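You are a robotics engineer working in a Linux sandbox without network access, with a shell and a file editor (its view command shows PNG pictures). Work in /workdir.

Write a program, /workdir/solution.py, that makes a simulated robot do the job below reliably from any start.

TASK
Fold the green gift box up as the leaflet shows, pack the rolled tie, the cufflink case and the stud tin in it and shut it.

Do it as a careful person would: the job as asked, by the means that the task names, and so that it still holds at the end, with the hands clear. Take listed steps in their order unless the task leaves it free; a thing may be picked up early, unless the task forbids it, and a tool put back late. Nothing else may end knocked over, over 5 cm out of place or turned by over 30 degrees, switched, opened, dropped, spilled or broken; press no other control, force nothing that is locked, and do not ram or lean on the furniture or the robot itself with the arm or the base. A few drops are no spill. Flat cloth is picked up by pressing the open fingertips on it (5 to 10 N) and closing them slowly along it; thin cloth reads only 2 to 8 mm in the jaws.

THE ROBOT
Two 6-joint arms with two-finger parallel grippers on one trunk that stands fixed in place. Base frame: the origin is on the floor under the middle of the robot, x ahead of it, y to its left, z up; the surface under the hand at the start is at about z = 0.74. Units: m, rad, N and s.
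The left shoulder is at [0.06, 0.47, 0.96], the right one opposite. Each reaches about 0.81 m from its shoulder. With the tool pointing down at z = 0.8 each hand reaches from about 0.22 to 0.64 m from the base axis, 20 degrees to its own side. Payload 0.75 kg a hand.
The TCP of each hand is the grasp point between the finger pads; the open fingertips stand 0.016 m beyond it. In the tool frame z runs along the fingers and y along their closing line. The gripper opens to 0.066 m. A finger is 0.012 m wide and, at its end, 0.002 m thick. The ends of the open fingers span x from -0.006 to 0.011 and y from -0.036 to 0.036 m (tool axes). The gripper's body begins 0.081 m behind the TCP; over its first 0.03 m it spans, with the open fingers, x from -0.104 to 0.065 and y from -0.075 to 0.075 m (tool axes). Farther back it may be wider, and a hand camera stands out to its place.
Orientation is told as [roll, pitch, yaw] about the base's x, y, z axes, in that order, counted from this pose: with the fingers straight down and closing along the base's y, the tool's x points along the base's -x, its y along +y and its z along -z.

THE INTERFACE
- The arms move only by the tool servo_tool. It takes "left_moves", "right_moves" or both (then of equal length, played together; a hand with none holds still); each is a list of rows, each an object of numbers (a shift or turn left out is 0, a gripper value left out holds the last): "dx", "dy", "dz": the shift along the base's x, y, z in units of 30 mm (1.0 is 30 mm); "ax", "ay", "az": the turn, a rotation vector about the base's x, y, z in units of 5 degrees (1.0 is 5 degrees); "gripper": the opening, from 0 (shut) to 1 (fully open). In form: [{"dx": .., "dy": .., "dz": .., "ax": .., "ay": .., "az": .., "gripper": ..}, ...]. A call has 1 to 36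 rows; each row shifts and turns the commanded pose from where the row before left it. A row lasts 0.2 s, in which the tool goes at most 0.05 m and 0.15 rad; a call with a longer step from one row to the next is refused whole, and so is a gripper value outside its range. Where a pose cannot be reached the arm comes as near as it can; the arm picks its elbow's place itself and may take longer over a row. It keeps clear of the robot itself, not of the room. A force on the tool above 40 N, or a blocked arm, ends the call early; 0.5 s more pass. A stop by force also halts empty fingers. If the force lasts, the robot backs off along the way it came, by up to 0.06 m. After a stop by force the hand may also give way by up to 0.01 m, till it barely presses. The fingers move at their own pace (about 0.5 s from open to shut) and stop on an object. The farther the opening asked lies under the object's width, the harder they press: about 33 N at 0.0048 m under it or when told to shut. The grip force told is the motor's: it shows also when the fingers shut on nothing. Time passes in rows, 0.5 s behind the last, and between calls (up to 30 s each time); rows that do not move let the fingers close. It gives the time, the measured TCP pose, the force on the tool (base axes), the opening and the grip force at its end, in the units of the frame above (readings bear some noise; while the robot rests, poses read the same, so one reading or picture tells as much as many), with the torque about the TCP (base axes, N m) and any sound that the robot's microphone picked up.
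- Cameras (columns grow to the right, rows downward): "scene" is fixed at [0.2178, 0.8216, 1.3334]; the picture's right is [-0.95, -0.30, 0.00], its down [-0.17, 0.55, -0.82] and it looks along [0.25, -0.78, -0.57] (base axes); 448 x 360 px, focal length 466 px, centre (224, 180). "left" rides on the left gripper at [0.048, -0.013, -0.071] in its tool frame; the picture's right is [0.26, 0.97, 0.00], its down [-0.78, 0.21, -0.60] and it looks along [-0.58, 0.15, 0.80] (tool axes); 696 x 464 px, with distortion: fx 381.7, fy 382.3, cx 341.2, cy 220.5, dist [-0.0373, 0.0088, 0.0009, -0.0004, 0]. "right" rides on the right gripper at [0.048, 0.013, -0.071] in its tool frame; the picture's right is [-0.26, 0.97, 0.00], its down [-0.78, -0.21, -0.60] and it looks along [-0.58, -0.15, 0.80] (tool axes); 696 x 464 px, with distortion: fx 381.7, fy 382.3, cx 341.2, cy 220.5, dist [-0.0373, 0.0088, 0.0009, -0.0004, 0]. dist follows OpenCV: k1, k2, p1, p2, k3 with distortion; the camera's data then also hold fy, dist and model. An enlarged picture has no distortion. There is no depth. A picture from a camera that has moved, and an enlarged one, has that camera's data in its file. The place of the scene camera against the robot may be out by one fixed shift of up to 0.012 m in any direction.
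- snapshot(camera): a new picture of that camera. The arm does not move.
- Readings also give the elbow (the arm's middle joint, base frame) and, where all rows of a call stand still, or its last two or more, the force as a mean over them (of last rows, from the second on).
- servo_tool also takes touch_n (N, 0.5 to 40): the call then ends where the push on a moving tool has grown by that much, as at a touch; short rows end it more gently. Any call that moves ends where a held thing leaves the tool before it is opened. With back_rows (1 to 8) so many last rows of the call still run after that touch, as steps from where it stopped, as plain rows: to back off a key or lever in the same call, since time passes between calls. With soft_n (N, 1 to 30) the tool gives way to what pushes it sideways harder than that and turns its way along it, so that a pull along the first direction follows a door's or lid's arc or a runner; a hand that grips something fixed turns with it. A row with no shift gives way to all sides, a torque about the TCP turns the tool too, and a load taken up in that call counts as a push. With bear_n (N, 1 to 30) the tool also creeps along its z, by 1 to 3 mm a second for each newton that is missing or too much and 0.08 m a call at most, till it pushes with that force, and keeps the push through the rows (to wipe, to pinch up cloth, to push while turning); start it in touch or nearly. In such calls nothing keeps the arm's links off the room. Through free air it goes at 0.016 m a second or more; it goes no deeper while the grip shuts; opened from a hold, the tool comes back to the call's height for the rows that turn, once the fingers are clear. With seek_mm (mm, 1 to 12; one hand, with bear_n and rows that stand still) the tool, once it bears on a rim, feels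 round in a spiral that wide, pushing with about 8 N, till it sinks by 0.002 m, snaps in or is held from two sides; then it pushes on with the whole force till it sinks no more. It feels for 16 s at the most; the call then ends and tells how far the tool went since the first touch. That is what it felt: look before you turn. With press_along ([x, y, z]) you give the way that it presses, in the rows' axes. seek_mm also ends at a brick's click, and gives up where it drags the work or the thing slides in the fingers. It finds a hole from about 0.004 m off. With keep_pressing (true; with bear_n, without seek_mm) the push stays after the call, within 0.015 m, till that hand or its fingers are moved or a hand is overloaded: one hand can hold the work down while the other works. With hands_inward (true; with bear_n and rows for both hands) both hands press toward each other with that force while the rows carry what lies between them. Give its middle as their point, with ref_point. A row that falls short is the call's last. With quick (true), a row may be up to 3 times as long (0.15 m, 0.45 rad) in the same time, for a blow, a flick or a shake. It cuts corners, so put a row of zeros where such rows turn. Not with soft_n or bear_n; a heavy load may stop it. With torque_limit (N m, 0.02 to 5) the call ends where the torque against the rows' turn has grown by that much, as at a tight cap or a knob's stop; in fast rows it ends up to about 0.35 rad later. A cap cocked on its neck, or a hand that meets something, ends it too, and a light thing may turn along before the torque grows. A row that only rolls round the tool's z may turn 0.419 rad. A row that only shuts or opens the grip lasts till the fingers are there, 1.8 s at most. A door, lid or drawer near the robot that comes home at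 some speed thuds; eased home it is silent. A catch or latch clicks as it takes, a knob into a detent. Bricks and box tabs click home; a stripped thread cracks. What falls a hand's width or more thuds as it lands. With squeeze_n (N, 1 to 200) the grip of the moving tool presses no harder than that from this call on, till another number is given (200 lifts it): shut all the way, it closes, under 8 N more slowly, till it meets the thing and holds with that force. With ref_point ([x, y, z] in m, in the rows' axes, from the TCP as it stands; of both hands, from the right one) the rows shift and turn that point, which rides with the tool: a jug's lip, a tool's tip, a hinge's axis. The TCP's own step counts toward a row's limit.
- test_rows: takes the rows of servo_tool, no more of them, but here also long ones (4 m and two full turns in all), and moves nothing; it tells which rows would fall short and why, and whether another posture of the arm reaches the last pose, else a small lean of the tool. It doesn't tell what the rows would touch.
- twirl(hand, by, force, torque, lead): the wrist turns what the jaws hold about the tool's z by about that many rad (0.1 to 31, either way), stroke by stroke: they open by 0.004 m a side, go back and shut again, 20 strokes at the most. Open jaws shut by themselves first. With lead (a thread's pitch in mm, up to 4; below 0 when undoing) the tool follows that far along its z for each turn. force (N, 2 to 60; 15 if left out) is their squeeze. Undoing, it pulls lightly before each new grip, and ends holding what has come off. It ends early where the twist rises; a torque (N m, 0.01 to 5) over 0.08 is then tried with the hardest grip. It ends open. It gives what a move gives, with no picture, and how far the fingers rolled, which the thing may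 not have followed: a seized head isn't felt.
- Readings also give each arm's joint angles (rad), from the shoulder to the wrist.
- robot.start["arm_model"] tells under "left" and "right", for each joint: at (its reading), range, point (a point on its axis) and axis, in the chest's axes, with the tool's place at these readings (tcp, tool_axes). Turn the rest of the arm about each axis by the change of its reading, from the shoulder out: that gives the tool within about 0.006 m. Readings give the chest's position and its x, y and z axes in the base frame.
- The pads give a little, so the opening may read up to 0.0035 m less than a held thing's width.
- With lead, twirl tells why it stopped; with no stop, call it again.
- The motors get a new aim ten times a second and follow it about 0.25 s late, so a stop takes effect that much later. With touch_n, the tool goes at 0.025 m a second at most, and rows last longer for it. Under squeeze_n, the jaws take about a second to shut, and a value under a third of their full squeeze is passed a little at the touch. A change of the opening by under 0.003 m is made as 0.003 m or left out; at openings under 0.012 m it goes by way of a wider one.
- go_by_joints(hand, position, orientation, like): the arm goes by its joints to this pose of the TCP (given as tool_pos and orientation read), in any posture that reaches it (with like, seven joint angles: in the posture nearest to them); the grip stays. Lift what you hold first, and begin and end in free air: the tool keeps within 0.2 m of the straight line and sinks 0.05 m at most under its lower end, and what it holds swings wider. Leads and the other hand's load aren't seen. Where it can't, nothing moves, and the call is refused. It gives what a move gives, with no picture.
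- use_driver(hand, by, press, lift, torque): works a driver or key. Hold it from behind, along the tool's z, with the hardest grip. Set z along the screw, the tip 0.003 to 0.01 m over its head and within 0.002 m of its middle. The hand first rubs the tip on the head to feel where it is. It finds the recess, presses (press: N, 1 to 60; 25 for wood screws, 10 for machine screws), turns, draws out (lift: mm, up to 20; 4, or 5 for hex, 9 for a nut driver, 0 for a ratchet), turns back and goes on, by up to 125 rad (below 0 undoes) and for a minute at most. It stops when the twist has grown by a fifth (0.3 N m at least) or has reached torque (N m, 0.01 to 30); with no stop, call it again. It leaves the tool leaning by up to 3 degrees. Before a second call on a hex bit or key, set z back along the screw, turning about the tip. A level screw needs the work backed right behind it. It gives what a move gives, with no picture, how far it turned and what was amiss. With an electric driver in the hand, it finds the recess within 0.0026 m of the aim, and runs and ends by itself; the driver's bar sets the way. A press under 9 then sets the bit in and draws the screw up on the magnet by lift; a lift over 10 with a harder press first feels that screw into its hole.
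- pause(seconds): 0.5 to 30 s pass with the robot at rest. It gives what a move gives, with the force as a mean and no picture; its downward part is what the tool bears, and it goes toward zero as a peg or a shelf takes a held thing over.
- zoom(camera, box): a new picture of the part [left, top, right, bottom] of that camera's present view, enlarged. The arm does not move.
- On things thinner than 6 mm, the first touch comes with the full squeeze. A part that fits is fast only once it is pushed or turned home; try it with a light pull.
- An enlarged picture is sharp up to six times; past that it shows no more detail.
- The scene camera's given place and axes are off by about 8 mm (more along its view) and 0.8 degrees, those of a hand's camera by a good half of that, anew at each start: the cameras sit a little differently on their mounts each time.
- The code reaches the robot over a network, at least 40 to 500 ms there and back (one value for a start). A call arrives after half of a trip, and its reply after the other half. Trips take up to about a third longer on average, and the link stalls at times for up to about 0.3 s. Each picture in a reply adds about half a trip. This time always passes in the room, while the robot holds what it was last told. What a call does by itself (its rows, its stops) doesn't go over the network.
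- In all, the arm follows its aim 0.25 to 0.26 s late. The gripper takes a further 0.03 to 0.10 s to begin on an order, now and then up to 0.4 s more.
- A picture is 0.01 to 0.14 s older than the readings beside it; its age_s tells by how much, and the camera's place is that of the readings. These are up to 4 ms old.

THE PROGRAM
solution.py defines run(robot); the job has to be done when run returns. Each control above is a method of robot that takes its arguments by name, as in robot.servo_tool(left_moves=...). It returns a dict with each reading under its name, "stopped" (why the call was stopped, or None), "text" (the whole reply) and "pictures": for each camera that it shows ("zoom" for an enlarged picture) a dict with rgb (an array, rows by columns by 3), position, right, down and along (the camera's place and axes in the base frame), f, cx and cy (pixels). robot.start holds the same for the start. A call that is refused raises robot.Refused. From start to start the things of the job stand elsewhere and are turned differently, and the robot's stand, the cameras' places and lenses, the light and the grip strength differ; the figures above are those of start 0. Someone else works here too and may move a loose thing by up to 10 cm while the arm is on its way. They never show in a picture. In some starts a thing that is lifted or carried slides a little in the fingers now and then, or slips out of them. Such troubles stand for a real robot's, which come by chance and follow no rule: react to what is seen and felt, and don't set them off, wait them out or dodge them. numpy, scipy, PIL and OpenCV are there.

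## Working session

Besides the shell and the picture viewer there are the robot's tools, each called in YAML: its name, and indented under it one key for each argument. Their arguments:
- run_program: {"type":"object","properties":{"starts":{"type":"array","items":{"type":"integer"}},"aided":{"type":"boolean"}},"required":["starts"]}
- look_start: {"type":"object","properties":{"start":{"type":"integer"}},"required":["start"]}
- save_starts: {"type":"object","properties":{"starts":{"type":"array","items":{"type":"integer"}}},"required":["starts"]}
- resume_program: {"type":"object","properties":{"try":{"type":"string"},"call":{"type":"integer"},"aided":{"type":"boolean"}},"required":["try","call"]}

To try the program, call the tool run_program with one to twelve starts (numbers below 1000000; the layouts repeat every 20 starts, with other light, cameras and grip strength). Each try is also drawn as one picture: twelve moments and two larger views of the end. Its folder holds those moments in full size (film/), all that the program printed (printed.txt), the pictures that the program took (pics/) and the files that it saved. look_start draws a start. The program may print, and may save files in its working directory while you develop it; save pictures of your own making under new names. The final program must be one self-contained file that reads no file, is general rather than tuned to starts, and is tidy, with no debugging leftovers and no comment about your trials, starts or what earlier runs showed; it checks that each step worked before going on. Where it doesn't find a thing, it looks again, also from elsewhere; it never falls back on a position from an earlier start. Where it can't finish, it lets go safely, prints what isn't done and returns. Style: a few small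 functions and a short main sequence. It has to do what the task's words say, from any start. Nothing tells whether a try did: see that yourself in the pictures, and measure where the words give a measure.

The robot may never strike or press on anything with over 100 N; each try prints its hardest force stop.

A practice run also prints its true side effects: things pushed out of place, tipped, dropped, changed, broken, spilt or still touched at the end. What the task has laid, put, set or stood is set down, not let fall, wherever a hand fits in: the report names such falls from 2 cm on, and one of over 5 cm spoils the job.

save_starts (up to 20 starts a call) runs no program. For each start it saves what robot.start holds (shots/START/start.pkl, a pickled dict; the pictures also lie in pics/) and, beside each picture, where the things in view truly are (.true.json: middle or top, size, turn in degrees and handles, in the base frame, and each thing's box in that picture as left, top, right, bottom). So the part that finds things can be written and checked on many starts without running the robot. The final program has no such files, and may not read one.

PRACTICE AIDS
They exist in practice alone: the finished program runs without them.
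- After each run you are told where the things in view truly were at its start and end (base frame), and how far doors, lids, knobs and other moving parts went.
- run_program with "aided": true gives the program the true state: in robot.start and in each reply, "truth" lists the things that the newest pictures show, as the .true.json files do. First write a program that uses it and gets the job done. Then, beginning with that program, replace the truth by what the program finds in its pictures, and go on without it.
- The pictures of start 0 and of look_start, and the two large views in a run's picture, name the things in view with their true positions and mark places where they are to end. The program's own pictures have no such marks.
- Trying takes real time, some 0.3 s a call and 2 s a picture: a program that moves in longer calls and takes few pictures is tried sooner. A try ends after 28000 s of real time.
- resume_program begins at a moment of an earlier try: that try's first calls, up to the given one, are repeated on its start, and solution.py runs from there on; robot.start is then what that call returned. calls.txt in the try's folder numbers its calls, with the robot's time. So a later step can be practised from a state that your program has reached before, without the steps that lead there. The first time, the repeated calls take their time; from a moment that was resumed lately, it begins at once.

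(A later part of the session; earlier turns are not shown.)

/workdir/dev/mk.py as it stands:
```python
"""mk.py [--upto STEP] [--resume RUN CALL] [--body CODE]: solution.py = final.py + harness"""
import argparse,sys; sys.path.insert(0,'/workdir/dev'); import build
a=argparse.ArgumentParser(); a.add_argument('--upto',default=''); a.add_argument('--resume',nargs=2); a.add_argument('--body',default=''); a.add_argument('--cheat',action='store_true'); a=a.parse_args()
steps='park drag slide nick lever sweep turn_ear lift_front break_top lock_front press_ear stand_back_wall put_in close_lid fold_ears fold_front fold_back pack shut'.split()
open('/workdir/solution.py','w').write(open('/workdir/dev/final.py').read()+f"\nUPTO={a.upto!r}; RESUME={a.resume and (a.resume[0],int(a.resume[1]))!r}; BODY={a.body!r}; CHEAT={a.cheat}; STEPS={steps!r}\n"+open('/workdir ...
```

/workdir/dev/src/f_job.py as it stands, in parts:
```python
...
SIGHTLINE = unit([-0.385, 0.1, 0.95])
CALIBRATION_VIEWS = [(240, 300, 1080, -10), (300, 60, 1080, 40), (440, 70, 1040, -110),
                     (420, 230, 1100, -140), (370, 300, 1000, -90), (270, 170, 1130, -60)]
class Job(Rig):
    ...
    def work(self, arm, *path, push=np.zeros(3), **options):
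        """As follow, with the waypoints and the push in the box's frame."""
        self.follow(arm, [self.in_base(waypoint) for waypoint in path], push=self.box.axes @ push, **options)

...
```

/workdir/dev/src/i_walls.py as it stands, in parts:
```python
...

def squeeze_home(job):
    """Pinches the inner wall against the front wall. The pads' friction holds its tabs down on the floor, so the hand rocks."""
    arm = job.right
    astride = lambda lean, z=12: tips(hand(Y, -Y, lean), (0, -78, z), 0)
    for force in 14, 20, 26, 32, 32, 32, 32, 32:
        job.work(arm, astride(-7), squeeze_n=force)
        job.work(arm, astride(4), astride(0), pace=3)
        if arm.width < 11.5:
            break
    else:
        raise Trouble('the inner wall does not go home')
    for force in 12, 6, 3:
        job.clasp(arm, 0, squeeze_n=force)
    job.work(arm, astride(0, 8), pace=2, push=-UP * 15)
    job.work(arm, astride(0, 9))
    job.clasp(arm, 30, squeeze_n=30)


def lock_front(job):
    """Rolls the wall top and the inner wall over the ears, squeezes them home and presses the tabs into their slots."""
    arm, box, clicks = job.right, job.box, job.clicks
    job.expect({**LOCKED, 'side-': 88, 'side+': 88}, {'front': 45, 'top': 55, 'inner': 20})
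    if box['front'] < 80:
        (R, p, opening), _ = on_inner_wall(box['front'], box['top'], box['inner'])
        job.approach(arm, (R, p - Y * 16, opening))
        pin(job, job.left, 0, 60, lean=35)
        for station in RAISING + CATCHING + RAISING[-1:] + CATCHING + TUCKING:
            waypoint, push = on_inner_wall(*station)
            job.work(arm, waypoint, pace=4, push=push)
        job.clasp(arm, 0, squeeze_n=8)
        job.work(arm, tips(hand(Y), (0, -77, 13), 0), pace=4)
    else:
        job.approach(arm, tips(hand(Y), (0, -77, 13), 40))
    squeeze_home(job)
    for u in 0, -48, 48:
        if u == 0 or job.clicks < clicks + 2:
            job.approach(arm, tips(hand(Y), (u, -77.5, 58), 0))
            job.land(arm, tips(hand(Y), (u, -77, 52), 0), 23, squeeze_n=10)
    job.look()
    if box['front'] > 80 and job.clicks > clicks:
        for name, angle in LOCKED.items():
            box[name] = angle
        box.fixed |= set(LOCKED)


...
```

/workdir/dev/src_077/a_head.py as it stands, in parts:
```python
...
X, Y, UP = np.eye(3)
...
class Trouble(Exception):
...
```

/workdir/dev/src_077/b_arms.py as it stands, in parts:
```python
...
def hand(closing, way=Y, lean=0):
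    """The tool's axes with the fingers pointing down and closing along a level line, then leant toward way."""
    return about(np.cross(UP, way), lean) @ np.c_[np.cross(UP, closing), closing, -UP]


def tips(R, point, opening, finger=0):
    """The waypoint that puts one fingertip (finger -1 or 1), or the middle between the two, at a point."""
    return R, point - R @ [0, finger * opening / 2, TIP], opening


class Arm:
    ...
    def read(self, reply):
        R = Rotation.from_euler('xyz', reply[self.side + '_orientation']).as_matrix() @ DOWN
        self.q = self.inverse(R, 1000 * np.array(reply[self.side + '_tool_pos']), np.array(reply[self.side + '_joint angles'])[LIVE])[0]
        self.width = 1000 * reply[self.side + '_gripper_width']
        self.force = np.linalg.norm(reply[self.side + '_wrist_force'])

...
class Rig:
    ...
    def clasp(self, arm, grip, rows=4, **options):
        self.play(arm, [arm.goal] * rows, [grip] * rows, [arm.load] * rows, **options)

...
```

```bash
cd /workdir; python3 dev/brief.py 077 47 37 51; for s in 47 37 39; do echo == $s; awk '/^lock_front/{f=1} f{print} /^fold_back/{exit}' runs/077_start$s/fine.txt | sed -n 18,48p | cut -c1-210; done
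```

```text
## start37 par:tie par:case par:tin d d nick(s+=10)@151 sweep(s+=79)@185 d d lever(s-=11)@235 sweep(s-=81)@269 turn d(be-=82)@304 turn(fe-=82)@325 turn d(be+=80)@359 turn(fe+=79)@379 lift lever(F=6 T=0)@401(F=43 T=5)@422 break(F=22 T=38 I=1 s-=77 s+=76)@443 lock POSE[1, -3, 0]@513(F=47 T=56 I=51)@513 SEEN{T~71/56 I~34/51} lock(F=8 T=109 I=74)@583 SEEN{F~80/8 T~54/109 I~99/74} lock(F=9 T=116 I=68)@653 SEEN{F~80/9 T~82/116 I~17/68} 
  The job is not finished: could not lock the inner wall
  
  END t=1416 calls 661 wall 1303 cpu 81 
## start47 <9 left left hand out of reach, approached as far as the arm can: row 5 (row 5: joint 5 at its end (1 is at the shoulder); short by 0.002 m and 0.07 rad)> par:case par:tin par:tie d d d d d d nick(s+=6)@207 d sweep(s+=84)@255 d lever(s-=12)@291 sweep(s-=85)@325 turn(be-=81)@346 turn(fe-=80)@367 turn d(be+=78)@401 turn(fe+=79)@421 lift lever(F=5 T=0)@443(F=44 T=6)@464 break <475 right 6 the held thing left the tool>(F=21 T=42 I=1 s-=80 s+=80)@485 lock <523 right 5 the held thing left the tool> 
  lock the inner wall: stopped in row 5 (right hand): the held thing left the tool; the commanded pose is now the measured one
 (F=90 T=77 I=102)@539 lock clickclick(F=90 T=81 I=98)@572 press(be+=95)@595 press s(be-=96)@630 lever(fl=11)@651 lever(w-=12)@672 s lever(w+=9)@705 stand lever(B=12 L=-1)@726(B=29 L=0)@751 sweep(w+=96 B=28)@794 s sweep(w-=95 B=28)@849 sweep(fl=56 B=28)@886 s put:tie(fl=56 B=28)@917 put:case(fl=56 B=28)@940 put:tin(fl=56 B=28)@963 close(B=88 L=94 fl=86)@1005 
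  END t=2474 calls 1005 wall 2246 cpu 103 
## start51 <9 left left hand out of reach, approached as far as the arm can: row 3 (row 3: joint 5 at its end (1 is at the shoulder); short by 0.001 m and 0.07 rad)> par:tie par:case d nick(s+=6)@121 sweep(s+=81)@155 d d d d lever(s-=11)@234 d d d sweep(s-=82)@310 turn(be-=81)@331 turn(fe-=82)@352 turn d(be+=80)@387 turn(fe+=80)@407 lift lever(F=7 T=0)@429(F=44 T=1)@450 break <462 right 1 the held thing left the tool> <463 right 4 the held thing left the tool>(F=22 T=40 I=5 s-=78 s+=78)@472 lock(F=49 T=56 I=50)@542 SEEN{T~66/56 I~38/50} lock(F=10 T=128 I=54)@612 SEEN{F~80/10 T~117/128 I~19/54} lock(F=11 T=132 I=50)@659 SEEN{F~82/11 T~116/132 I~19/50} 
  The job is not finished: could not lock the inner wall
  
  END t=1354 calls 667 wall 1254 cpu 81 
== 47
   502 r [  3.4 -92.2  40.5] [  3.1 -46.8  39.8] w 45.4 F [ -6.9 -10.8   9.9] | [340.  -1.  -1.] s-=90 s+=90 fe-=90 fe+=90 be-=80 be+=77 F=81 T=81 I=37 w-=1
   503 r [   3.  -102.8   17.6] [  3.  -56.4  15.7] w 46.4 F [3.4 6.4 6.1] | [340.  -1.  -1.] s-=90 s+=90 fe-=90 fe+=90 be-=80 be+=77 F=88 T=89 I=63 w-=1
   504 r [   3.  -100.4   12.9] [  2.6 -59.9  11.4] w 40.6 F [1.6 6.1 6.3] | [340.  -1.  -1.] s-=90 s+=90 fe-=90 fe+=90 be-=80 be+=77 F=89 T=96 I=63 w-=1
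   505 r [  3.1 -95.4  10.4] [  2.7 -59.2   9.6] w 36.2 F [ 5.9 12.8  8.2] | [340.  -1.  -1.] s-=90 s+=90 fe-=90 fe+=90 be-=80 be+=77 F=89 T=96 I=63 w-=1
   506 r [  2.6 -88.8   8.6] [  2.3 -59.4   8.7] w 29.4 F [ 9.8 22.6 11.4] | [340.  -1.  -1.] s-=90 s+=90 fe-=90 fe+=90 be-=80 be+=77 F=89 T=96 I=63 w-=1
   507 r [  2.2 -88.3   8.3] [  1.9 -59.2   8.4] w 29.1 F [ 6.7 18.1 11.3] | [340.  -2.  -1.] s-=90 s+=90 fe-=90 fe+=90 be-=80 be+=77 F=89 T=94 I=66 w-=1
   508 r [  1.5 -83.2  10.6] [  1.3 -59.5  10.7] w 23.7 F [-2.9 -1.8  0.4] | [340.  -2.  -1.] s-=90 s+=90 fe-=90 fe+=90 be-=80 be+=77 F=89 T=94 I=66 w-=1
   509 r [  2.7 -83.2  10. ] [  2.4 -60.2  10.2] w 23.0 F [10.3 15.7  0.1] | [339.  -2.  -1.] s-=90 s+=90 fe-=90 fe+=90 be-=80 be+=77 F=89 T=93 I=67 w-=1
   510 r [  2.1 -83.2  10.1] [  1.9 -63.   10.3] w 20.2 F [ 5.7  8.8 -0.8] | [339.  -2.  -1.] s-=90 s+=90 fe-=90 fe+=90 be-=80 be+=77 F=89 T=84 I=80 w-=1
   511 r [  2.1 -83.   14.1] [  1.9 -65.1  14. ] w 17.9 F [-2.5 -3.4 -5.4] | [339.  -2.  -1.] s-=90 s+=90 fe-=90 fe+=90 be-=80 be+=77 F=89 T=79 I=88 B=2 w-=1 tilt 1
   512 r [  2.2 -82.4  14.3] [  2.  -67.4  14.2] w 15.0 F [-0.8 -0.8 -4.1] | [339.  -2.  -1.] s-=90 s+=90 fe-=90 fe+=90 be-=80 be+=77 F=89 T=74 I=97 B=2 w-=1 tilt 2
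   513 r [  0.4 -83.1  11.2] [  0.5 -74.8  11.2] w 8.3 F [ 5.5  5.3 -2.3] | [340.  -1.   0.] s-=88 s+=88 fe-=90 fe+=90 be-=80 be+=77 F=90 T=72 I=108 w-=1
   514 r [  0.4 -83.1  11.1] [  0.5 -74.8  11.1] w 8.3 F [ 3.8  5.1 -3.6] | [340.  -1.   0.] s-=88 s+=88 fe-=90 fe+=90 be-=80 be+=77 F=90 T=72 I=108 w-=1
   515 r [  0.8 -82.7  13.5] [  0.8 -74.1  13.4] w 8.6 F [ -8.2 -13.1  -4.2] | [340.  -1.   0.] s-=88 s+=88 fe-=90 fe+=90 be-=80 be+=77 F=90 T=72 I=108 B=1 w-=1 tilt 1
   516 r [  1.2 -82.5  13.8] [  1.2 -73.9  13.7] w 8.6 F [ -6.3 -11.5  -3.6] | [340.  -1.   0.] s-=88 s+=88 fe-=90 fe+=90 be-=80 be+=77 F=90 T=72 I=108 B=1 w-=1 tilt 1
   517 r [  1.9 -82.5  12. ] [  1.9 -73.5  12. ] w 9.0 F [ 2.3  0.4 -2.3] | [340.  -1.   0.] s-=88 s+=88 fe-=90 fe+=90 be-=80 be+=77 F=90 T=73 I=107 w-=1 tilt 1
   518 r [  2.2 -83.3  11.8] [  2.2 -74.3  11.8] w 9.0 F [ 2.   0.7 -2.4] | [340.   0.   0.] s-=88 s+=88 fe-=90 fe+=90 be-=80 be+=77 F=90 T=73 I=107 w-=1 tilt 1
   519 r [  1.4 -83.1  13.7] [  1.4 -73.8  13.7] w 9.3 F [ -9.3 -15.5  -2.4] | [341.   0.   0.] s-=88 s+=88 fe-=90 fe+=90 be-=80 be+=77 F=90 T=73 I=106 B=1 w-=1 tilt 1
   520 r [  1.9 -83.   14.1] [  2.  -73.4  14.1] w 9.6 F [ -9.  -14.2  -2.5] | [341.   0.   0.] s-=88 s+=88 fe-=90 fe+=90 be-=80 be+=77 F=90 T=74 I=106 B=1 w-=1 tilt 1
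   521 r [  1.4 -82.7  14.4] [  1.8 -70.5  14.5] w 12.2 F [ -7.1 -13.8  -2.3] | [342.   0.   1.] s-=88 s+=88 fe-=90 fe+=90 be-=80 be+=77 F=90 T=74 I=104 B=1 w-=1 tilt 1
   522 r [  2.  -82.4  14.8] [  2.3 -70.   14.9] w 12.5 F [ -7.  -13.4  -2.5] | [342.   0.   1.] s-=89 s+=89 fe-=90 fe+=90 be-=80 be+=77 F=90 T=75 I=104 B=2 w-=1 tilt 2
   523 r [ -0.6 -82.6   2.9] [ -0.4 -73.6   3. ] w 9.0 F [ 0.9 -0.1  1.8] | [342.   0.   1.] s-=89 s+=89 fe-=90 fe+=90 be-=80 be+=77 F=90 T=77 I=103 w-=1
  .. call 523 right stopped in row 5 (right hand): the held thing left the tool; the commanded pose is now the
lock the inner wall: stopped in row 5 (right hand): the held thing left the tool; the commanded pose is now the measured one
   524 l [ 3.8 62.8  8.4] [ 3.8 62.8  8.4] w 0.0 F [-1.7  0.9  1.7] | [342.   0.   1.] s-=89 s+=89 fe-=90 fe+=90 be-=80 be+=77 F=90 T=77 I=103 w-=1
   525 l [  3.6  60.9 112.9] [  3.6  60.9 112.9] w 0.0 F [-1.8  0.5 -6. ] | [342.   1.   1.] s-=89 s+=89 fe-=90 fe+=90 be-=80 be+=77 F=90 T=77 I=103 w-=1
   526 l [-32.8 399.  275.1] [-32.8 399.  275.1] w 0.0 F [ 8.4 -3.2  2.8] | [342.   0.   1.] s-=89 s+=89 fe-=90 fe+=90 be-=80 be+=77 F=90 T=77 I=103 w-=1
   527 r [ -0.9 -91.6   3.1] [ -0.3 -66.6   3.2] w 25.0 F [-1.  -1.   1.2] | [342.   1.   1.] s-=89 s+=89 fe-=90 fe+=90 be-=80 be+=77 F=90 T=77 I=102 w-=1
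   528 r [  0.6 -89.7 109.4] [  1.2 -64.7 109.3] w 25.0 F [-1.4 -1.7 -6.5] | [342.   1.   1.] s-=89 s+=89 fe-=90 fe+=90 be-=80 be+=77 F=90 T=77 I=102 w-=1
   529 r [ -48.  -410.7  274.8] [ -47.6 -385.7  275.4] w 25.0 F [7.8 3.3 2.6] | [342.   1.   1.] s-=89 s+=89 fe-=90 fe+=90 be-=80 be+=77 F=90 T=77 I=102 w-=1
   530 l [-34.5 399.5 274.3] [-34.5 399.5 274.3] w 0.0 F [ 5.7 -1.6  0.6] | [342.   1.   1.] s-=89 s+=89 fe-=90 fe+=90 be-=80 be+=77 F=90 T=77 I=102 w-=1
== 37
   460 r [  4.3 -82.7  37.9] [  3.6 -38.4  37.2] w 44.4 F [-6.9 -8.9  9.3] | [334.  -7.   0.] s-=91 s+=92 fe-=93 fe+=94 be-=82 be+=80 F=84 T=87 I=31 w-=1
   461 r [  4.  -95.2  16.9] [  3.6 -50.1  14.9] w 45.1 F [2.  5.7 6.4] | [334.  -7.   0.] s-=90 s+=90 fe-=90 fe+=90 be-=82 be+=80 F=89 T=97 I=57 w-=1
   462 r [  4.7 -93.1  12.7] [  3.9 -51.8  11.1] w 41.3 F [1.6 3.7 6.5] | [334.  -7.   0.] s-=90 s+=90 fe-=90 fe+=90 be-=82 be+=80 F=89 T=97 I=61 w-=1
   463 r [  4.4 -88.4  10.7] [  3.9 -51.5   9.9] w 36.9 F [3.1 9.2 8.6] | [334.  -7.   0.] s-=90 s+=90 fe-=90 fe+=90 be-=82 be+=80 F=89 T=97 I=62 w-=1
   464 r [  4.3 -81.    9.2] [  3.8 -51.6   9.1] w 29.4 F [ 7.1 21.8 14.9] | [334.  -7.   0.] s-=90 s+=90 fe-=90 fe+=90 be-=82 be+=80 F=89 T=97 I=62 w-=1
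   465 r [  4.2 -81.    9. ] [  3.7 -52.3   9. ] w 28.7 F [ 7.6 19.8 14. ] | [334.  -7.   0.] s-=90 s+=90 fe-=90 fe+=90 be-=82 be+=80 F=89 T=95 I=64 w-=1
   466 r [  3.8 -76.   10.2] [  3.4 -52.4  10.3] w 23.6 F [-2.9 -2.3 -0.8] | [334.  -7.   0.] s-=90 s+=90 fe-=90 fe+=90 be-=82 be+=80 F=89 T=95 I=65 w-=1
   467 r [  3.7 -76.1  10.2] [  3.2 -53.   10.2] w 23.1 F [ 8.2 14.4 -0.8] | [334.  -7.   0.] s-=90 s+=90 fe-=90 fe+=90 be-=82 be+=80 F=89 T=94 I=66 w-=1
   468 r [  3.5 -76.1   9.9] [  3.1 -53.1  10. ] w 23.0 F [ 7.7 14.3  0.3] | [334.  -7.   0.] s-=90 s+=90 fe-=90 fe+=90 be-=82 be+=80 F=89 T=94 I=66 w-=1
   469 r [  3.1 -76.1   9.6] [  2.7 -54.5   9.7] w 21.6 F [ 8.1 14.5 -0.4] | [334.  -7.   0.] s-=90 s+=90 fe-=90 fe+=90 be-=82 be+=80 F=89 T=90 I=72 w-=1
   470 r [  3.  -76.1   9.7] [  2.6 -54.9   9.8] w 21.2 F [ 7.1 12.2 -0.1] | [334.  -7.   0.] s-=90 s+=90 fe-=90 fe+=90 be-=82 be+=80 F=89 T=89 I=74 w-=1
   471 r [  3.9 -76.    9.5] [  3.6 -56.4   9.6] w 19.6 F [ 3.8  5.8 -0.5] | [333.  -7.   0.] s-=89 s+=89 fe-=90 fe+=90 be-=82 be+=80 F=89 T=84 I=80 w-=1
   472 r [  3.9 -75.9   9.6] [  3.6 -57.1   9.7] w 18.8 F [4.  5.3 0. ] | [333.  -7.   0.] s-=89 s+=89 fe-=90 fe+=90 be-=82 be+=80 F=89 T=82 I=84 w-=1
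   473 r [  3.9 -76.1   9.7] [  3.6 -57.4   9.8] w 18.7 F [2.1 6.  1. ] | [333.  -7.   0.] s-=89 s+=89 fe-=90 fe+=90 be-=82 be+=80 F=89 T=81 I=85 w-=1
   474 r [  4.1 -75.9   9.8] [  3.8 -57.4   9.9] w 18.5 F [ 1.9  4.3 -0.5] | [333.  -7.   0.] s-=89 s+=89 fe-=90 fe+=90 be-=82 be+=80 F=89 T=81 I=86 w-=1
   475 r [  4.1 -75.8   9.9] [  3.8 -57.4  10. ] w 18.4 F [ 3.2  4.6 -0.8] | [333.  -7.   0.] s-=89 s+=89 fe-=90 fe+=90 be-=82 be+=80 F=89 T=80 I=86 w-=1
   476 r [  4.  -75.9  10. ] [  3.7 -57.6  10.1] w 18.3 F [ 1.9  4.3 -0.7] | [333.  -7.   0.] s-=89 s+=89 fe-=90 fe+=90 be-=82 be+=80 F=89 T=80 I=87 w-=1
   477 r [  4.  -75.9  10.1] [  3.7 -57.5  10.2] w 18.4 F [2.7 5.3 0.7] | [333.  -7.   0.] s-=89 s+=89 fe-=90 fe+=90 be-=82 be+=80 F=89 T=80 I=87 w-=1
   478 r [  4.  -75.9  10.2] [  3.7 -57.5  10.3] w 18.4 F [ 2.4  4.4 -0.1] | [333.  -7.   0.] s-=89 s+=89 fe-=90 fe+=90 be-=82 be+=80 F=89 T=80 I=87 w-=1
   479 r [  3.9 -76.   10.3] [  3.6 -57.4  10.4] w 18.6 F [ 2.6  5.7 -0.3] | [333.  -7.   0.] s-=89 s+=89 fe-=90 fe+=90 be-=82 be+=80 F=89 T=80 I=87 w-=1
   480 r [  3.8 -76.2  10.5] [  3.5 -57.6  10.6] w 18.6 F [ 1.9  5.9 -0.2] | [333.  -7.   0.] s-=89 s+=89 fe-=90 fe+=90 be-=82 be+=80 F=89 T=80 I=87 w-=1
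   481 r [  1.1 -76.9   2.1] [  0.7 -56.2   2.1] w 20.7 F [ 1.4  6.9 15.5] | [333.  -7.   0.] s-=89 s+=89 fe-=90 fe+=90 be-=82 be+=80 F=89 T=80 I=87 w-=1
   482 r [  1.1 -76.    4.3] [  0.7 -56.3   4.2] w 19.7 F [-1.   1.3 -3.4] | [333.  -7.   0.] s-=89 s+=89 fe-=90 fe+=90 be-=82 be+=80 F=89 T=80 I=87 B=1 w-=1 tilt 1
   483 r [  1.5 -81.    6.4] [  0.8 -50.8   6.2] w 30.2 F [-0.3  2.6 -6.6] | [333.  -7.   0.] s-=89 s+=89 fe-=90 fe+=89 be-=82 be+=80 F=88 T=79 I=81 w-=1
   484 r [ -0.9 -82.  105. ] [ -1.5 -52.3 104.3] w 29.7 F [ 0.5 -0.7 -6.2] | [333.  -7.   0.] s-=82 s+=80 fe-=82 fe+=80 be-=82 be+=80 F=50 T=56 I=51 w-=1
   485 r [  4.7 -71.4 114. ] [  4.7 -71.4 114. ] w 0.0 F [ 8.6 11.9 -2.4] | [333.  -7.   0.] s-=82 s+=80 fe-=82 fe+=80 be-=82 be+=80 F=50 T=56 I=51 w-=1
   486 r [  6.2 -70.5  61.6] [  6.2 -70.5  61.6] w 0.0 F [1.9 2.1 4. ] | [333.  -7.   0.] s-=82 s+=80 fe-=82 fe+=80 be-=82 be+=80 F=50 T=56 I=51 w-=1
   487 r [  5.8 -63.9  56.8] [  5.8 -63.9  56.8] w 0.0 F [-6.7 -5.1 11.5] | [333.  -7.   0.] s-=83 s+=83 fe-=86 fe+=89 be-=82 be+=80 F=55 T=56 I=55 w-=1
   488 r [  5.8 -68.3  52.9] [  5.8 -68.3  52.9] w 0.0 F [ 2.3  4.5 13.3] | [333.  -7.   0.] s-=88 s+=88 fe-=85 fe+=85 be-=82 be+=80 F=50 T=59 I=59 w-=1
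   489 r [  5.6 -69.4  52.8] [  5.6 -69.4  52.8] w 0.0 F [ 4.9  7.5 21. ] | [333.  -7.   0.] s-=88 s+=88 fe-=85 fe+=85 be-=82 be+=80 F=49 T=59 I=59 w-=1
   490 r [  6.6 -67.   53. ] [  6.6 -67.   53. ] w 0.0 F [-0.3  0.2 -3.3] | [333.  -7.   0.] s-=87 s+=87 fe-=86 fe+=86 be-=82 be+=80 F=50 T=59 I=58 w-=1
== 39
   458 r [ -4.9 -88.5  38.7] [ -4.5 -43.1  38.2] w 45.4 F [-10.7 -13.1  11.8] | [342.  10.   4.] s-=92 s+=92 fe-=96 fe+=96 be-=78 be+=82 F=84 T=88 I=26 w-=1
   459 r [  -6.2 -100.9   15.5] [ -5.1 -55.2  13.8] w 45.7 F [3.  4.5 6.1] | [342.  10.   4.] s-=90 s+=90 fe-=90 fe+=90 be-=78 be+=82 F=88 T=97 I=55 w-=1
   460 r [ -6.2 -98.6   9.7] [ -5.6 -58.3   8.3] w 40.3 F [2.8 6.4 6.1] | [342.  10.   4.] s-=90 s+=90 fe-=90 fe+=90 be-=78 be+=82 F=89 T=97 I=61 w-=1
   461 r [ -6.3 -94.3   7.5] [ -5.9 -57.9   6.6] w 36.4 F [ 5.2 11.4  8.5] | [342.  10.   4.] s-=90 s+=90 fe-=90 fe+=90 be-=78 be+=82 F=89 T=97 I=62 w-=1
   462 r [ -8.6 -89.2   2.3] [ -8.2 -57.9   2.2] w 31.3 F [ 4.4 15.   6.8] | [342.  10.   4.] s-=90 s+=90 fe-=90 fe+=90 be-=78 be+=82 F=89 T=96 I=62 w-=1
   463 r [ -8.9 -87.8   2.4] [ -8.5 -57.6   2.2] w 30.2 F [ 3.6 12.2  7.8] | [342.   9.   4.] s-=90 s+=90 fe-=90 fe+=90 be-=78 be+=82 F=89 T=96 I=63 w-=1
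   464 r [ -8.4 -83.    4.9] [ -8.2 -57.8   4.9] w 25.2 F [ 0.2 -0.2 -0.2] | [342.   9.   4.] s-=90 s+=90 fe-=90 fe+=90 be-=78 be+=82 F=89 T=96 I=63 B=1 w-=1 tilt 1
   465 r [ -8.5 -82.8   4.5] [ -8.2 -58.7   4.5] w 24.1 F [11.5 16.4 -1.1] | [342.   9.   4.] s-=90 s+=90 fe-=90 fe+=90 be-=78 be+=82 F=89 T=93 I=68 B=1 w-=1 tilt 1
   466 r [ -8.  -82.7   4.2] [ -7.8 -61.5   4.4] w 21.2 F [11.4 15.3 -0.2] | [341.   9.   4.] s-=90 s+=90 fe-=90 fe+=90 be-=78 be+=82 F=89 T=86 I=78 w-=1 tilt 1
   467 r [ -8.2 -82.9   7.1] [ -8.  -65.6   7. ] w 17.3 F [ 0.2  0.9 -7.5] | [341.   9.   4.] s-=90 s+=90 fe-=90 fe+=90 be-=78 be+=82 F=89 T=77 I=92 B=2 w-=1 tilt 2
   468 r [ -8.2 -82.7   7.7] [ -8.1 -73.    7.5] w 9.7 F [ 1.1  0.2 -5.5] | [341.   9.   4.] s-=90 s+=89 fe-=90 fe+=90 be-=78 be+=82 F=90 T=69 I=109 B=2 w-=1 tilt 2
   469 r [ -8.8 -82.5   8. ] [ -8.7 -74.2   7.8] w 8.3 F [-5.  -7.6 -2.1] | [342.   9.   4.] s-=89 s+=89 fe-=90 fe+=90 be-=78 be+=82 F=90 T=71 I=109 B=2 w-=1 tilt 2
   470 r [ -8.4 -82.1   8.3] [ -8.3 -73.8   8.2] w 8.3 F [-5.1 -8.  -2. ] | [342.   9.   4.] s-=89 s+=89 fe-=90 fe+=90 be-=78 be+=82 F=90 T=71 I=109 B=2 w-=1 tilt 2
   471 r [ -7.4 -82.8   8.1] [ -7.3 -74.2   7.9] w 8.6 F [-1.4 -3.5 -1.6] | [342.  10.   4.] s-=89 s+=89 fe-=90 fe+=90 be-=78 be+=82 F=90 T=71 I=109 B=2 w-=1 tilt 2
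   472 r [ -7.1 -82.7   8.2] [ -7.  -74.1   8. ] w 8.6 F [-1.2 -3.  -3.5] | [342.  10.   4.] s-=89 s+=89 fe-=90 fe+=90 be-=78 be+=82 F=90 T=71 I=109 B=2 w-=1 tilt 2
   473 r [ -6.9 -82.4   8.4] [ -6.9 -73.8   8.2] w 8.6 F [-3.5 -6.4 -1.9] | [342.  10.   4.] s-=89 s+=89 fe-=90 fe+=90 be-=78 be+=82 F=90 T=71 I=109 B=2 w-=1 tilt 2
   474 r [ -7.7 -82.2   8.4] [ -7.7 -73.6   8.3] w 8.6 F [-3.5 -5.5 -1.8] | [343.  10.   4.] s-=89 s+=89 fe-=90 fe+=90 be-=78 be+=82 F=90 T=72 I=109 B=2 w-=1 tilt 2
   475 r [ -7.5 -82.3   8.6] [ -7.4 -73.3   8.5] w 9.0 F [-0.6 -3.2 -2.9] | [343.  10.   4.] s-=89 s+=89 fe-=90 fe+=90 be-=78 be+=82 F=90 T=72 I=108 B=2 w-=1 tilt 2
   476 r [ -7.1 -82.3   8.9] [ -7.  -73.3   8.8] w 9.0 F [-1.4 -4.3 -2.9] | [343.  10.   4.] s-=89 s+=89 fe-=90 fe+=90 be-=78 be+=82 F=90 T=72 I=108 B=2 w-=1 tilt 2
   477 r [ -8.4 -83.1   9.1] [ -8.1 -73.7   9. ] w 9.4 F [-1.8 -3.9 -3.1] | [343.  11.   5.] s-=89 s+=88 fe-=90 fe+=90 be-=78 be+=82 F=90 T=74 I=106 B=2 w-=1 tilt 2
   478 r [ -8.2 -83.    9.3] [ -7.9 -73.6   9.2] w 9.4 F [-1.5 -3.5 -3.2] | [343.  11.   5.] s-=89 s+=88 fe-=90 fe+=90 be-=78 be+=82 F=90 T=74 I=106 B=2 w-=1 tilt 2
   479 r [ -7.8 -83.2   2.1] [ -7.7 -73.8   2. ] w 9.4 F [ 7.2  6.2 19.5] | [343.  11.   4.] s-=89 s+=89 fe-=90 fe+=90 be-=78 be+=82 F=90 T=76 I=104 w-=1
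   480 r [ -7.8 -83.4   6.4] [ -7.7 -74.4   6.2] w 9.0 F [-3.  -4.8 -6.3] | [343.  11.   4.] s-=89 s+=89 fe-=90 fe+=90 be-=78 be+=82 F=90 T=76 I=104 B=1 w-=1 tilt 1
   481 r [ -7.5 -92.3   8. ] [ -7.1 -62.1   7.7] w 30.2 F [-1.3 -2.5 -4.8] | [343.  11.   4.] s-=89 s+=89 fe-=90 fe+=90 be-=78 be+=82 F=90 T=76 I=103 w-=1
   482 r [-11.2 -89.6 104.5] [-10.6 -59.4 103.9] w 30.2 F [-1.2 -1.3 -7.1] | [343.  11.   4.] s-=89 s+=89 fe-=90 fe+=90 be-=78 be+=82 F=90 T=76 I=102 w-=1
   483 r [ -3.4 -79.9 113.6] [ -3.4 -79.9 113.6] w 0.0 F [10.5 12.2 -2. ] | [343.  11.   4.] s-=89 s+=89 fe-=90 fe+=90 be-=78 be+=82 F=90 T=77 I=102 w-=1
   484 r [ -8.4 -76.8  62. ] [ -8.4 -76.8  62. ] w 0.0 F [2.  2.6 3.5] | [343.  11.   4.] s-=89 s+=89 fe-=90 fe+=90 be-=78 be+=82 F=90 T=77 I=102 w-=1
   485 r [ -2.8 -78.3  51.2] [ -2.8 -78.3  51.2] w 0.0 F [-8.5 -9.2  6.8] | [343.  11.   4.] s-=89 s+=89 fe-=90 fe+=90 be-=78 be+=82 F=90 T=80 I=99 w-=1
   486 r [ -2.7 -78.3  50.9] [ -2.7 -78.3  50.9] w 0.0 F [ 3.1  5.  19.6] | [343.  11.   4.] s-=89 s+=89 fe-=90 fe+=90 be-=78 be+=82 F=89 T=81 I=98 w-=1 heard: click, click
  .. call 486 right  heard: click, click
   487 r [ -2.9 -78.3  50.7] [ -2.9 -78.3  50.7] w 0.0 F [-1.3 -1.  23.2] | [343.  11.   4.] s-=89 s+=89 fe-=90 fe+=90 be-=78 be+=82 F=89 T=81 I=98 w-=1
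```

```bash
cd /workdir; cat > /tmp/e.py <<'EOF'
import sys; sys.path.insert(0,'dev'); from ed import sub
s=open('dev/src/i_walls.py').read()
old=s[s.index('def squeeze_home'):s.index('def lock_front')]
new='''def squeeze_home(job):
    """Pinches the inner wall against the front wall. The pads' friction holds its tabs down on the floor, so the hand rocks."""
    def shift(*poses, **options):
        with suppress(Trouble):  # the card slides between the pads
            job.work(job.right, *[tips(hand(Y, -Y, lean), (0, -78, z), 0) for lean, z in poses], **options)

    for force in 14, 20, 26, 32, 32, 32, 32, 32:
        shift((-7, 12), squeeze_n=force)
        shift((4, 12), (0, 12), pace=3)
        if job.right.width < 11.5:
            break
    else:
        raise Trouble('the inner wall does not go home')
    for force in 12, 6, 3:
        job.clasp(job.right, 0, squeeze_n=force)
    shift((0, 8), pace=2, push=-UP * 15)
    shift((0, 9))
    job.clasp(job.right, 30, squeeze_n=30)


'''
sub('i',old,new)
sub('f','(300, 60, 1080, 40)','(300, 60, 1080, 40)')
EOF
python3 /tmp/e.py; python3 dev/fake.py 0 3 11 5 2>&1 | tail -12; python3 dev/mk.py --resume 077_start37 443 --body 'fold_front(job)'; ls runs/077_start37; sed -n 5,14p runs/077_start47/calls.txt | cut -c1-150
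```

```text
  sweep side+ {'hands': (24, 'cam/d405')}
  sweep side- {'r-plate': (14, 'rail'), 'hands': (24, 'd405/cam')}
  turn_ear front ear+ {'rlim1': 14}
  lever front {'llim1': 9}
  lever wing- {'r-leaf': (10, 'rail')}
  lever wing+ {'r-plate': (20, 'rail')}
  lever back {'r-plate': (23, 'rail')}
  sweep wing+ {'hands': (15, 'cam/d405')}
  sweep wing- {'hands': (21, 'cam/d405'), 'rlim1': 13, 'llim1': 13}
  sweep flap {'hands': (14, 'rail/d405'), 'llim1': 13}
  put_in cufflink case {'rlim1': 13}
[3224, 28616]
calls.txt
film
film.png
fine.txt
log.pkl
out.txt
pics
printed.txt
solution.py
5 18.8 s servo_tool
6 20.0 s servo_tool
7 20.5 s snapshot
8 29.2 s servo_tool
9 31.2 s servo_tool
10 32.4 s servo_tool
11 32.9 s snapshot
12 36.4 s servo_tool
13 37.5 s servo_tool
14 37.9 s snapshot
```

resume_program:
  try: "077_start37"
  call: 443
  aided: true

```text
start 37: the program ran to its end; ended at 1076 s after 49 calls; force stops 0; side effects: none; picture: runs/078_start37/film.png
truly, at the start (base frame, m): green gift box middle [0.424, 0.057, 0.741], turned -27.0 degrees; rolled tie middle [0.582, -0.136, 0.757], turned 149.0 degrees; green gift box inside top [0.424, 0.059, 0.743], turned -27.0 degrees; cufflink case middle [0.634, -0.302, 0.753], turned -48.0 degrees; stud tin middle [0.429, -0.207, 0.751], turned -61.0 degrees; green gift box inner wall middle [0.35, -0.085, 0.741], turned to 0.0 degrees (shut 90.0, open 0.0); green gift box wall top middle [0.362, -0.061, 0.741], turned to -0.0 degrees (shut 90.0, open 0.0); green gift box left side middle [0.321, 0.11, 0.741], turned to 0.0 degrees (shut 90.0, open 0.0); green gift box right front ear middle [0.477, -0.092, 0.741], turned to -0.0 degrees (shut 90.0, open 0.0); green gift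 box front wall middle [0.375, -0.037, 0.741], turned to -0.0 degrees (shut 90.0, open 0.0); green gift box left front ear middle [0.272, 0.015, 0.741], turned to -0.0 degrees (shut 90.0, open 0.0); green gift box left back ear middle [0.37, 0.204, 0.741], turned to 0.0 degrees (shut 90.0, open 0.0); green gift box back wall middle [0.472, 0.151, 0.741], turned to -0.0 degrees (shut 90.0, open 0.0); green gift box right side middle [0.526, 0.004, 0.741], turned to 0.0 degrees (shut 90.0, open 0.0); green gift box right back ear middle [0.575, 0.097, 0.741], turned to 0.0 degrees (shut 90.0, open 0.0); green gift box lid middle [0.519, 0.24, 0.741], turned to 0.0 degrees (shut 90.0, open 0.0)
truly, at the end (base frame, m): green gift box middle [0.333, -0.007, 0.742], turned 0.0 degrees; rolled tie middle [0.525, -0.302, 0.757], turned 120.0 degrees; green gift box inside top [0.333, -0.005, 0.743], turned 0.0 degrees; cufflink case middle [0.426, -0.298, 0.753], turned 2.0 degrees; stud tin middle [0.321, -0.297, 0.751], turned -92.0 degrees; green gift box wall top middle [0.333, -0.085, 0.789], turned to 90.6 degrees (shut 90.0, open 0.0); green gift box left front ear middle [0.271, -0.085, 0.766], turned to 89.6 degrees (shut 90.0, open 0.0); green gift box front wall middle [0.333, -0.089, 0.766], turned to 89.4 degrees (shut 90.0, open 0.0); green gift box inner wall middle [0.333, -0.081, 0.766], turned to 88.6 degrees (shut 90.0, open 0.0); green gift box right back ear middle [0.398, 0.077, 0.766], turned to 79.6 degrees (shut 90.0, open 0.0); green gift box right lid wing middle [0.438, 0.203, 0.742], turned to 0.1 degrees (shut 90.0, open 0.0); green gift box left side middle [0.241, -0.007, 0.766], turned to 89.2 degrees (shut 90.0, open 0.0); green gift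 box right front ear middle [0.396, -0.085, 0.766], turned to 89.6 degrees (shut 90.0, open 0.0); green gift box lid middle [0.332, 0.199, 0.742], turned to -0.2 degrees (shut 90.0, open 0.0); green gift box lid flap middle [0.332, 0.295, 0.742], turned to 0.1 degrees (shut 90.0, open 0.0); green gift box back wall middle [0.333, 0.099, 0.742], turned to 0.1 degrees (shut 90.0, open 0.0)
truly, parts that move: green gift box inner wall turns from 90 (shut) to 0 (open) degrees: 0 at the start, -0.6 to 103.6 on the way, 88.6 at the end; green gift box wall top turns from 90 (shut) to 0 (open) degrees: -0 at the start, -0.4 to 97.9 on the way, 90.6 at the end; green gift box left side turns from 90 (shut) to 0 (open) degrees: 0 at the start, 0 to 149.6 on the way, 89.2 at the end; green gift box right front ear turns from 90 (shut) to 0 (open) degrees: -0 at the start, -30.1 to 149.7 on the way, 89.6 at the end; green gift box front wall turns from 90 (shut) to 0 (open) degrees: -0 at the start, -2.7 to 90.6 on the way, 89.4 at the end; green gift box left front ear turns from 90 (shut) to 0 (open) degrees: -0 at the start, -36.1 to 153.7 on the way, 89.6 at the end; green gift box left back ear turns from 90 (shut) to 0 (open) degrees: 0 at the start, -36 to 156.3 on the way, 81.6 at the end; green gift box back wall turns from 90 (shut) to 0 (open) degrees: -0 at the start, -1.5 to 8.6 on the way, 0.1 at the end
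```

```bash
cd /workdir; sed -n 1,200p dev/fake.py
```

```text
"""dry run of solution.py's motions without physics: ideal arms, the estimator is told that all went as expected"""
import sys,os,pickle,json; sys.path.insert(0,'/workdir/dev'); import build, final, clear
from final import *
np.set_printoptions(precision=1,suppress=True,linewidth=190)
from lay import things
os.chdir('/workdir')
class Fake:
    class Refused(Exception): pass
    def __init__(s,n): s.start=pickle.load(open(f'shots/{n}/start.pkl','rb'))
NEAR={}; COUNT=[0,0]
def play(job,arm,joints,grips,loads=None,**k):
    other=job.other(arm); COUNT[0]+=(len(joints)-1)//36+1; COUNT[1]+=len(joints)
    if np.abs(np.diff(np.vstack([arm.goal,joints]),axis=0)).max()>0.3: print('   JUMP',arm.side,[f.name for f in __import__('traceback').extract_stack()[-5:-1]],np.degrees(np.vstack([arm.goal,joints])).round()[max(0,np.abs(np.diff(np.vstack([arm.goal,joints]),axis=0)).max(1).argmax()-2):][:6])
    Q=np.degrees(joints); lo,hi=np.degrees(arm.range.T); m=np.minimum(Q-lo,hi-Q)[:,[0,1,3,4,5]].min()
    for key,val,lim in (('lim%d'%[0,1,3,4,5][np.minimum(Q-lo,hi-Q)[:,[0,1,3,4,5]].min(0).argmin()],m,14),('pitch',np.abs(Q[:,4]).min(),14),('elbow',Q[:,2].min(),33)):
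        if val<NEAR.get(arm.side[0]+key,lim): NEAR[arm.side[0]+key]=round(val)
    for q,g in list(zip(joints,grips))[::-2]:
        A={n.replace('front ear','fear').replace('back ear','bear'):job.box[n] for n in NAMES}
        for key,(d,what) in clear.report({arm.side:(*arm.pose(q),g),other.side:(*other.pose(),other.width)},job.box.at(0,0,0),job.box.axes,A).items():
            if 'card' not in key and d<NEAR.get(key,(25,))[0]: NEAR[key]=(round(d),str(what))
    arm.q=arm.goal=arm.aim=np.array(joints[-1]); arm.grip=grips[-1]; arm.load=np.zeros(6) if loads is None else loads[-1]; arm.width=max(arm.grip,getattr(job,'holding',0) if arm.grip==0 else 0)
    job.clicks+=1
Job.play=play
def look(job):
    job.watch()
    for n,a in (job.outcomes or [{}])[0].items(): job.box[n]=a
    job.outcomes=()
    if getattr(job,'going',None): job.box.state[POSE]=job.going; job.going=None
Job.look=look; Job.photo=lambda job,arm:None
def wrap(name):
    f=getattr(final,name)
    def g(job,*a):
        if name=='slide': job.going=a[0]
        if name=='drag':
            arm,(p0,p1),*_=next(drags(job,a[0])); sp=p0[1]+p0[0][:,2]*TIP; sh=(p1[1]+p1[0][:,2]*TIP-sp)*.93; v=sp[1]
            yaw=job.box.state[POSE][2]+np.degrees(-0.7*sh[0]*(v-65)/((v-65)**2+167**2)); job.going=(*(job.box.at(*sp+sh)-about(UP,yaw)@sp)[:2],yaw); job.nd=getattr(job,'nd','')+f' {arm.side[0]}{v:.0f}'; job.nd+='(%d)'%min((np.array([*job.going[:2],0])+about(UP,yaw)@[0,v,0])[0] for v in (-130,230))
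        job.holding=a[0].width if name in('park','put_in') else 56 if name=='nick' else 0
        f(job,*a)
        if NEAR or V: print(' ',name,*[getattr(x,'name',x) for x in a],dict(NEAR))
        NEAR.clear()
    setattr(final,name,g)
for n in 'park drag slide nick lever sweep turn_ear lift_front break_top lock_front press_ear stand_back_wall put_in close_lid'.split(): wrap(n)
def spot(job,t): job.stand_aside(job.left); peer(job,*job.places[t.name][0][:2]); return job.places[t.name]
final.spot=spot
if '-r' in sys.argv:
    import collections; WORST=collections.defaultdict(dict); rng=np.random.default_rng(0); _p=print
    def bring(job,place,slack=1): job.box.state[POSE]=place+rng.choice([-1,1],3)*rng.uniform(.6,1,3)*[6,12,3]*slack
    final.bring=bring
    def print(*a):
        if isinstance(a[-1],dict):
            for k,v in a[-1].items():
                key=' '.join(map(str,a[1:-1])); v=v[0] if isinstance(v,tuple) else v; WORST[key][k]=min(v,WORST[key].get(k,99))
        elif 'JUMP' in str(a[0]) or 'TROUBLE' in str(a[0]): _p(*a)
    __import__('atexit').register(lambda:[_p(k,v) for k,v in WORST.items()])
V='-v' in sys.argv; P=np.load('dev/true_poses.npy')
for n in map(int,[a for a in sys.argv[1:] if a[0]!='-']):
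    job=Job(Fake(n)); T={**things(n+20),**things(n)}; job.box.state[POSE]=P[n]*[1000,1000,180/np.pi]; print('start',n)
    for t in THINGS: job.places[t.name]=np.r_[1000*np.array(T.get(t.name,{'centre':[.55,-.2]})['centre'][:2]),TABLE],T.get(t.name,{'yaw':0})['yaw']
    job.box.locate=lambda *a:0; job.box.fit=lambda *a,**k:[1]; final.Photo=lambda *a:None
    if '-r' in sys.argv:
        for a in job.arms: a.errors=rng.normal(size=11)*ARM_DOUBT[:11]*.7
    here=job.box.state[POSE].copy(); job.box.locate=lambda *a:job.box.state.__setitem__(POSE,here)
    try:
        job.calibrate(); print('  cal',dict(NEAR)); NEAR.clear(); clear_the_table(job); print('  parked',[p[0][:2] for p in job.places.values()])
        if '-p' in sys.argv: bring(job,SIDES[0].place); bring(job,SIDES[1].place); print('  drags',job.nd); continue
        for c in SIDES: bend(job,c)
        fold_ears(job); fold_front(job)
        fold_back(job); pack(job); shut(job)
    except Trouble as e: print('TROUBLE',e)
    print(COUNT)
```

```bash
cd /workdir; sed -n 18,50p runs/078_start37/fine.txt | cut -c1-200; python3 dev/mk.py --resume 077_start51 472 --body 'fold_front(job)'
```

```text
   459 r [  4.6 -94.8  48.7] [  3.5 -39.6  48.6] w 55.2 F [-5.5 -6.6  6.2] | [334.  -6.   0.] s-=89 s+=89 fe-=94 fe+=97 be-=82 be+=80 F=84 T=89 I=10 w-=1
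   460 r [  4.8 -83.7  37.3] [  4.1 -38.4  36.9] w 45.3 F [ -7.4 -10.5   7. ] | [334.  -6.   0.] s-=91 s+=92 fe-=94 fe+=93 be-=82 be+=80 F=86 T=92 I=24 w-=1
   461 r [  4.3 -95.9  17.2] [  4.  -49.9  15.5] w 46.0 F [-0.5  2.7  6.1] | [334.  -6.   0.] s-=91 s+=91 fe-=90 fe+=90 be-=82 be+=80 F=89 T=98 I=55 w-=1
   462 r [  4.6 -93.9  12.6] [  4.  -52.1  11.2] w 41.8 F [2.3 5.8 5.7] | [334.  -6.   0.] s-=91 s+=91 fe-=90 fe+=90 be-=82 be+=80 F=89 T=98 I=61 w-=1
   463 r [  4.6 -88.7  10.3] [  4.  -52.1   9.7] w 36.6 F [ 4.6 11.5  8.9] | [334.  -6.   0.] s-=91 s+=91 fe-=90 fe+=90 be-=82 be+=80 F=89 T=97 I=61 w-=1
   464 r [  4.4 -81.5   9.1] [  3.8 -52.1   9.3] w 29.4 F [ 8.7 21.2 14.7] | [334.  -6.   0.] s-=91 s+=91 fe-=90 fe+=90 be-=82 be+=80 F=89 T=97 I=62 w-=1
   465 r [  4.1 -80.    9. ] [  3.5 -51.9   9.2] w 28.1 F [ 9.6 20.6 14.4] | [334.  -7.   0.] s-=91 s+=91 fe-=90 fe+=90 be-=82 be+=80 F=89 T=96 I=64 w-=1
   466 r [  3.6 -75.6  10.2] [  3.1 -52.1  10.4] w 23.5 F [-4.3 -4.2 -1.3] | [334.  -7.   0.] s-=91 s+=91 fe-=90 fe+=90 be-=82 be+=80 F=89 T=95 I=65 w-=1
   467 r [  3.8 -77.   12.7] [  3.3 -53.   10.2] w 24.1 F [-6.4 -5.2  3.2] | [334.  -7.   0.] s-=90 s+=90 fe-=90 fe+=90 be-=82 be+=80 F=89 T=93 I=67 w-=1
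   468 r [  3.9 -76.   11.7] [  3.7 -60.1  11.7] w 15.9 F [-5.5 -1.4  0.7] | [333.  -7.   0.] s-=89 s+=89 fe-=90 fe+=90 be-=82 be+=80 F=89 T=76 I=94 w-=1
   469 r [  4.  -76.4  12.1] [  3.8 -66.9  10.8] w 9.6 F [-8.  -9.1  4.6] | [333.  -7.   0.] s-=89 s+=89 fe-=90 fe+=90 be-=82 be+=80 F=90 T=77 I=104 w-=1
   470 r [  4.2 -75.6  10.4] [  4.  -67.1  10.4] w 8.5 F [-8.7 -7.1  2.6] | [333.  -7.   0.] s-=89 s+=89 fe-=90 fe+=90 be-=82 be+=80 F=90 T=80 I=100 w-=1
   471 r [  4.2 -75.7  10.5] [  4.  -66.9  10.5] w 8.8 F [-7.5 -5.3  4.9] | [333.  -7.   0.] s-=89 s+=89 fe-=90 fe+=90 be-=82 be+=80 F=90 T=80 I=100 w-=1 heard: click, click
  .. call 471 right  heard: click, click
   472 r [  4.3 -75.8  10.5] [  4.1 -66.8  10.5] w 9.0 F [-7.6 -6.7  5.1] | [333.  -7.   0.] s-=89 s+=89 fe-=90 fe+=90 be-=82 be+=80 F=90 T=80 I=100 w-=1
   473 r [  4.4 -75.9  10.4] [  4.2 -66.6  10.4] w 9.3 F [-8.2 -5.6  3.5] | [333.  -7.   0.] s-=89 s+=89 fe-=90 fe+=90 be-=82 be+=80 F=90 T=80 I=100 w-=1
   474 r [  4.2 -76.6   2.2] [  4.  -66.4   2.1] w 10.2 F [ 1.8  9.4 19.6] | [333.  -7.   0.] s-=89 s+=89 fe-=90 fe+=90 be-=82 be+=80 F=90 T=80 I=100 w-=1
   475 r [  4.7 -75.8   5. ] [  4.6 -66.3   4.9] w 9.5 F [-3.1 -0.5 -5.9] | [333.  -7.   0.] s-=89 s+=89 fe-=90 fe+=90 be-=82 be+=80 F=90 T=80 I=100 w-=1 tilt 1
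   476 r [  7.2 -88.1   5.6] [  6.8 -57.6   5.1] w 30.5 F [ 6.   7.5 -5.1] | [333.  -7.   0.] s-=89 s+=89 fe-=90 fe+=90 be-=82 be+=80 F=90 T=80 I=99 w-=1
   477 r [  8.5 -92.8 106.2] [  8.2 -62.3 105.2] w 30.5 F [ 0.4  0.4 -6.3] | [333.  -7.   0.] s-=89 s+=89 fe-=90 fe+=90 be-=82 be+=80 F=90 T=80 I=99 w-=1
   478 r [  8.  -70.2 114.2] [  8.  -70.2 114.2] w 0.0 F [ 1.7  1.6 -4.7] | [333.  -7.   0.] s-=89 s+=89 fe-=90 fe+=90 be-=82 be+=80 F=90 T=80 I=99 w-=1
   479 r [  7.1 -73.9  60.8] [  7.1 -73.9  60.8] w 0.0 F [0.7 0.8 4.3] | [333.  -7.   0.] s-=89 s+=89 fe-=90 fe+=90 be-=82 be+=80 F=90 T=80 I=99 w-=1
   480 r [  7.9 -70.9  50.7] [  7.9 -70.9  50.7] w 0.0 F [-4.4 -8.3  6.1] | [333.  -7.   0.] s-=89 s+=89 fe-=90 fe+=90 be-=82 be+=80 F=90 T=80 I=99 w-=1
   481 r [  8.1 -70.9  50.7] [  8.1 -70.9  50.7] w 0.0 F [ 6.8  7.8 22.1] | [333.  -7.   0.] s-=89 s+=89 fe-=90 fe+=90 be-=82 be+=80 F=90 T=84 I=95 w-=1
   482 r [  8.1 -71.   50.7] [  8.1 -71.   50.7] w 0.0 F [ 2.5  1.7 29. ] | [333.  -7.   0.] s-=89 s+=89 fe-=90 fe+=90 be-=82 be+=80 F=90 T=87 I=92 w-=1
   483 l [-0.  68.9  8.4] [-0.  68.9  8.4] w 0.0 F [ 4.  -3.3 -4.4] | [333.  -7.   0.] s-=89 s+=89 fe-=90 fe+=90 be-=82 be+=80 F=90 T=90 I=89 w-=1
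   484 l [ -0.6  72.5 109.3] [ -0.6  72.5 109.3] w 0.0 F [-0.1  0.3 -7. ] | [333.  -7.   0.] s-=89 s+=89 fe-=90 fe+=90 be-=82 be+=80 F=89 T=91 I=89 w-=1
   485 r [ 12.3 -70.2  51.9] [ 12.3 -70.2  51.9] w 0.0 F [-1.5 -1.3 -5.7] | [333.  -7.   0.] s-=89 s+=89 fe-=90 fe+=90 be-=82 be+=80 F=89 T=91 I=89 w-=1
   486 r [  7.1 -73.1 107.5] [  7.1 -73.1 107.5] w 0.0 F [ 0.7  0.  -6.4] | [333.  -7.   0.] s-=89 s+=89 fe-=90 fe+=90 be-=82 be+=80 F=89 T=91 I=89 w-=1
   487 l [ 29.7 220.  304.4] [ 94.5 207.5 303.7] w 66.0 F [ 1.8 -0.7 -4.6] | [333.  -7.   0.] s-=89 s+=89 fe-=90 fe+=90 be-=82 be+=80 F=89 T=91 I=89 w-=1
   488 r [ -20.1 -123.7  309.1] [ -82.1 -100.9  310.8] w 66.0 F [ 1.1 -0.3 -6. ] | [333.  -7.   0.] s-=89 s+=89 fe-=90 fe+=90 be-=82 be+=80 F=89 T=91 I=89 w-=1
   489 l [ 30.1 221.3 307.3] [ 94.9 209.1 306.9] w 66.0 F [ 0.4 -1.  -4.1] | [333.  -7.   0.] s-=89 s+=89 fe-=90 fe+=90 be-=82 be+=80 F=89 T=91 I=89 w-=1
   491 r [ -20.2 -123.3  310. ] [ -82.2 -100.7  311.7] w 66.0 F [ 1.8  1.2 -4.9] | [333.  -7.   0.] s-=89 s+=89 fe-=90 fe+=90 be-=82 be+=80 F=89 T=91 I=89 w-=1
```

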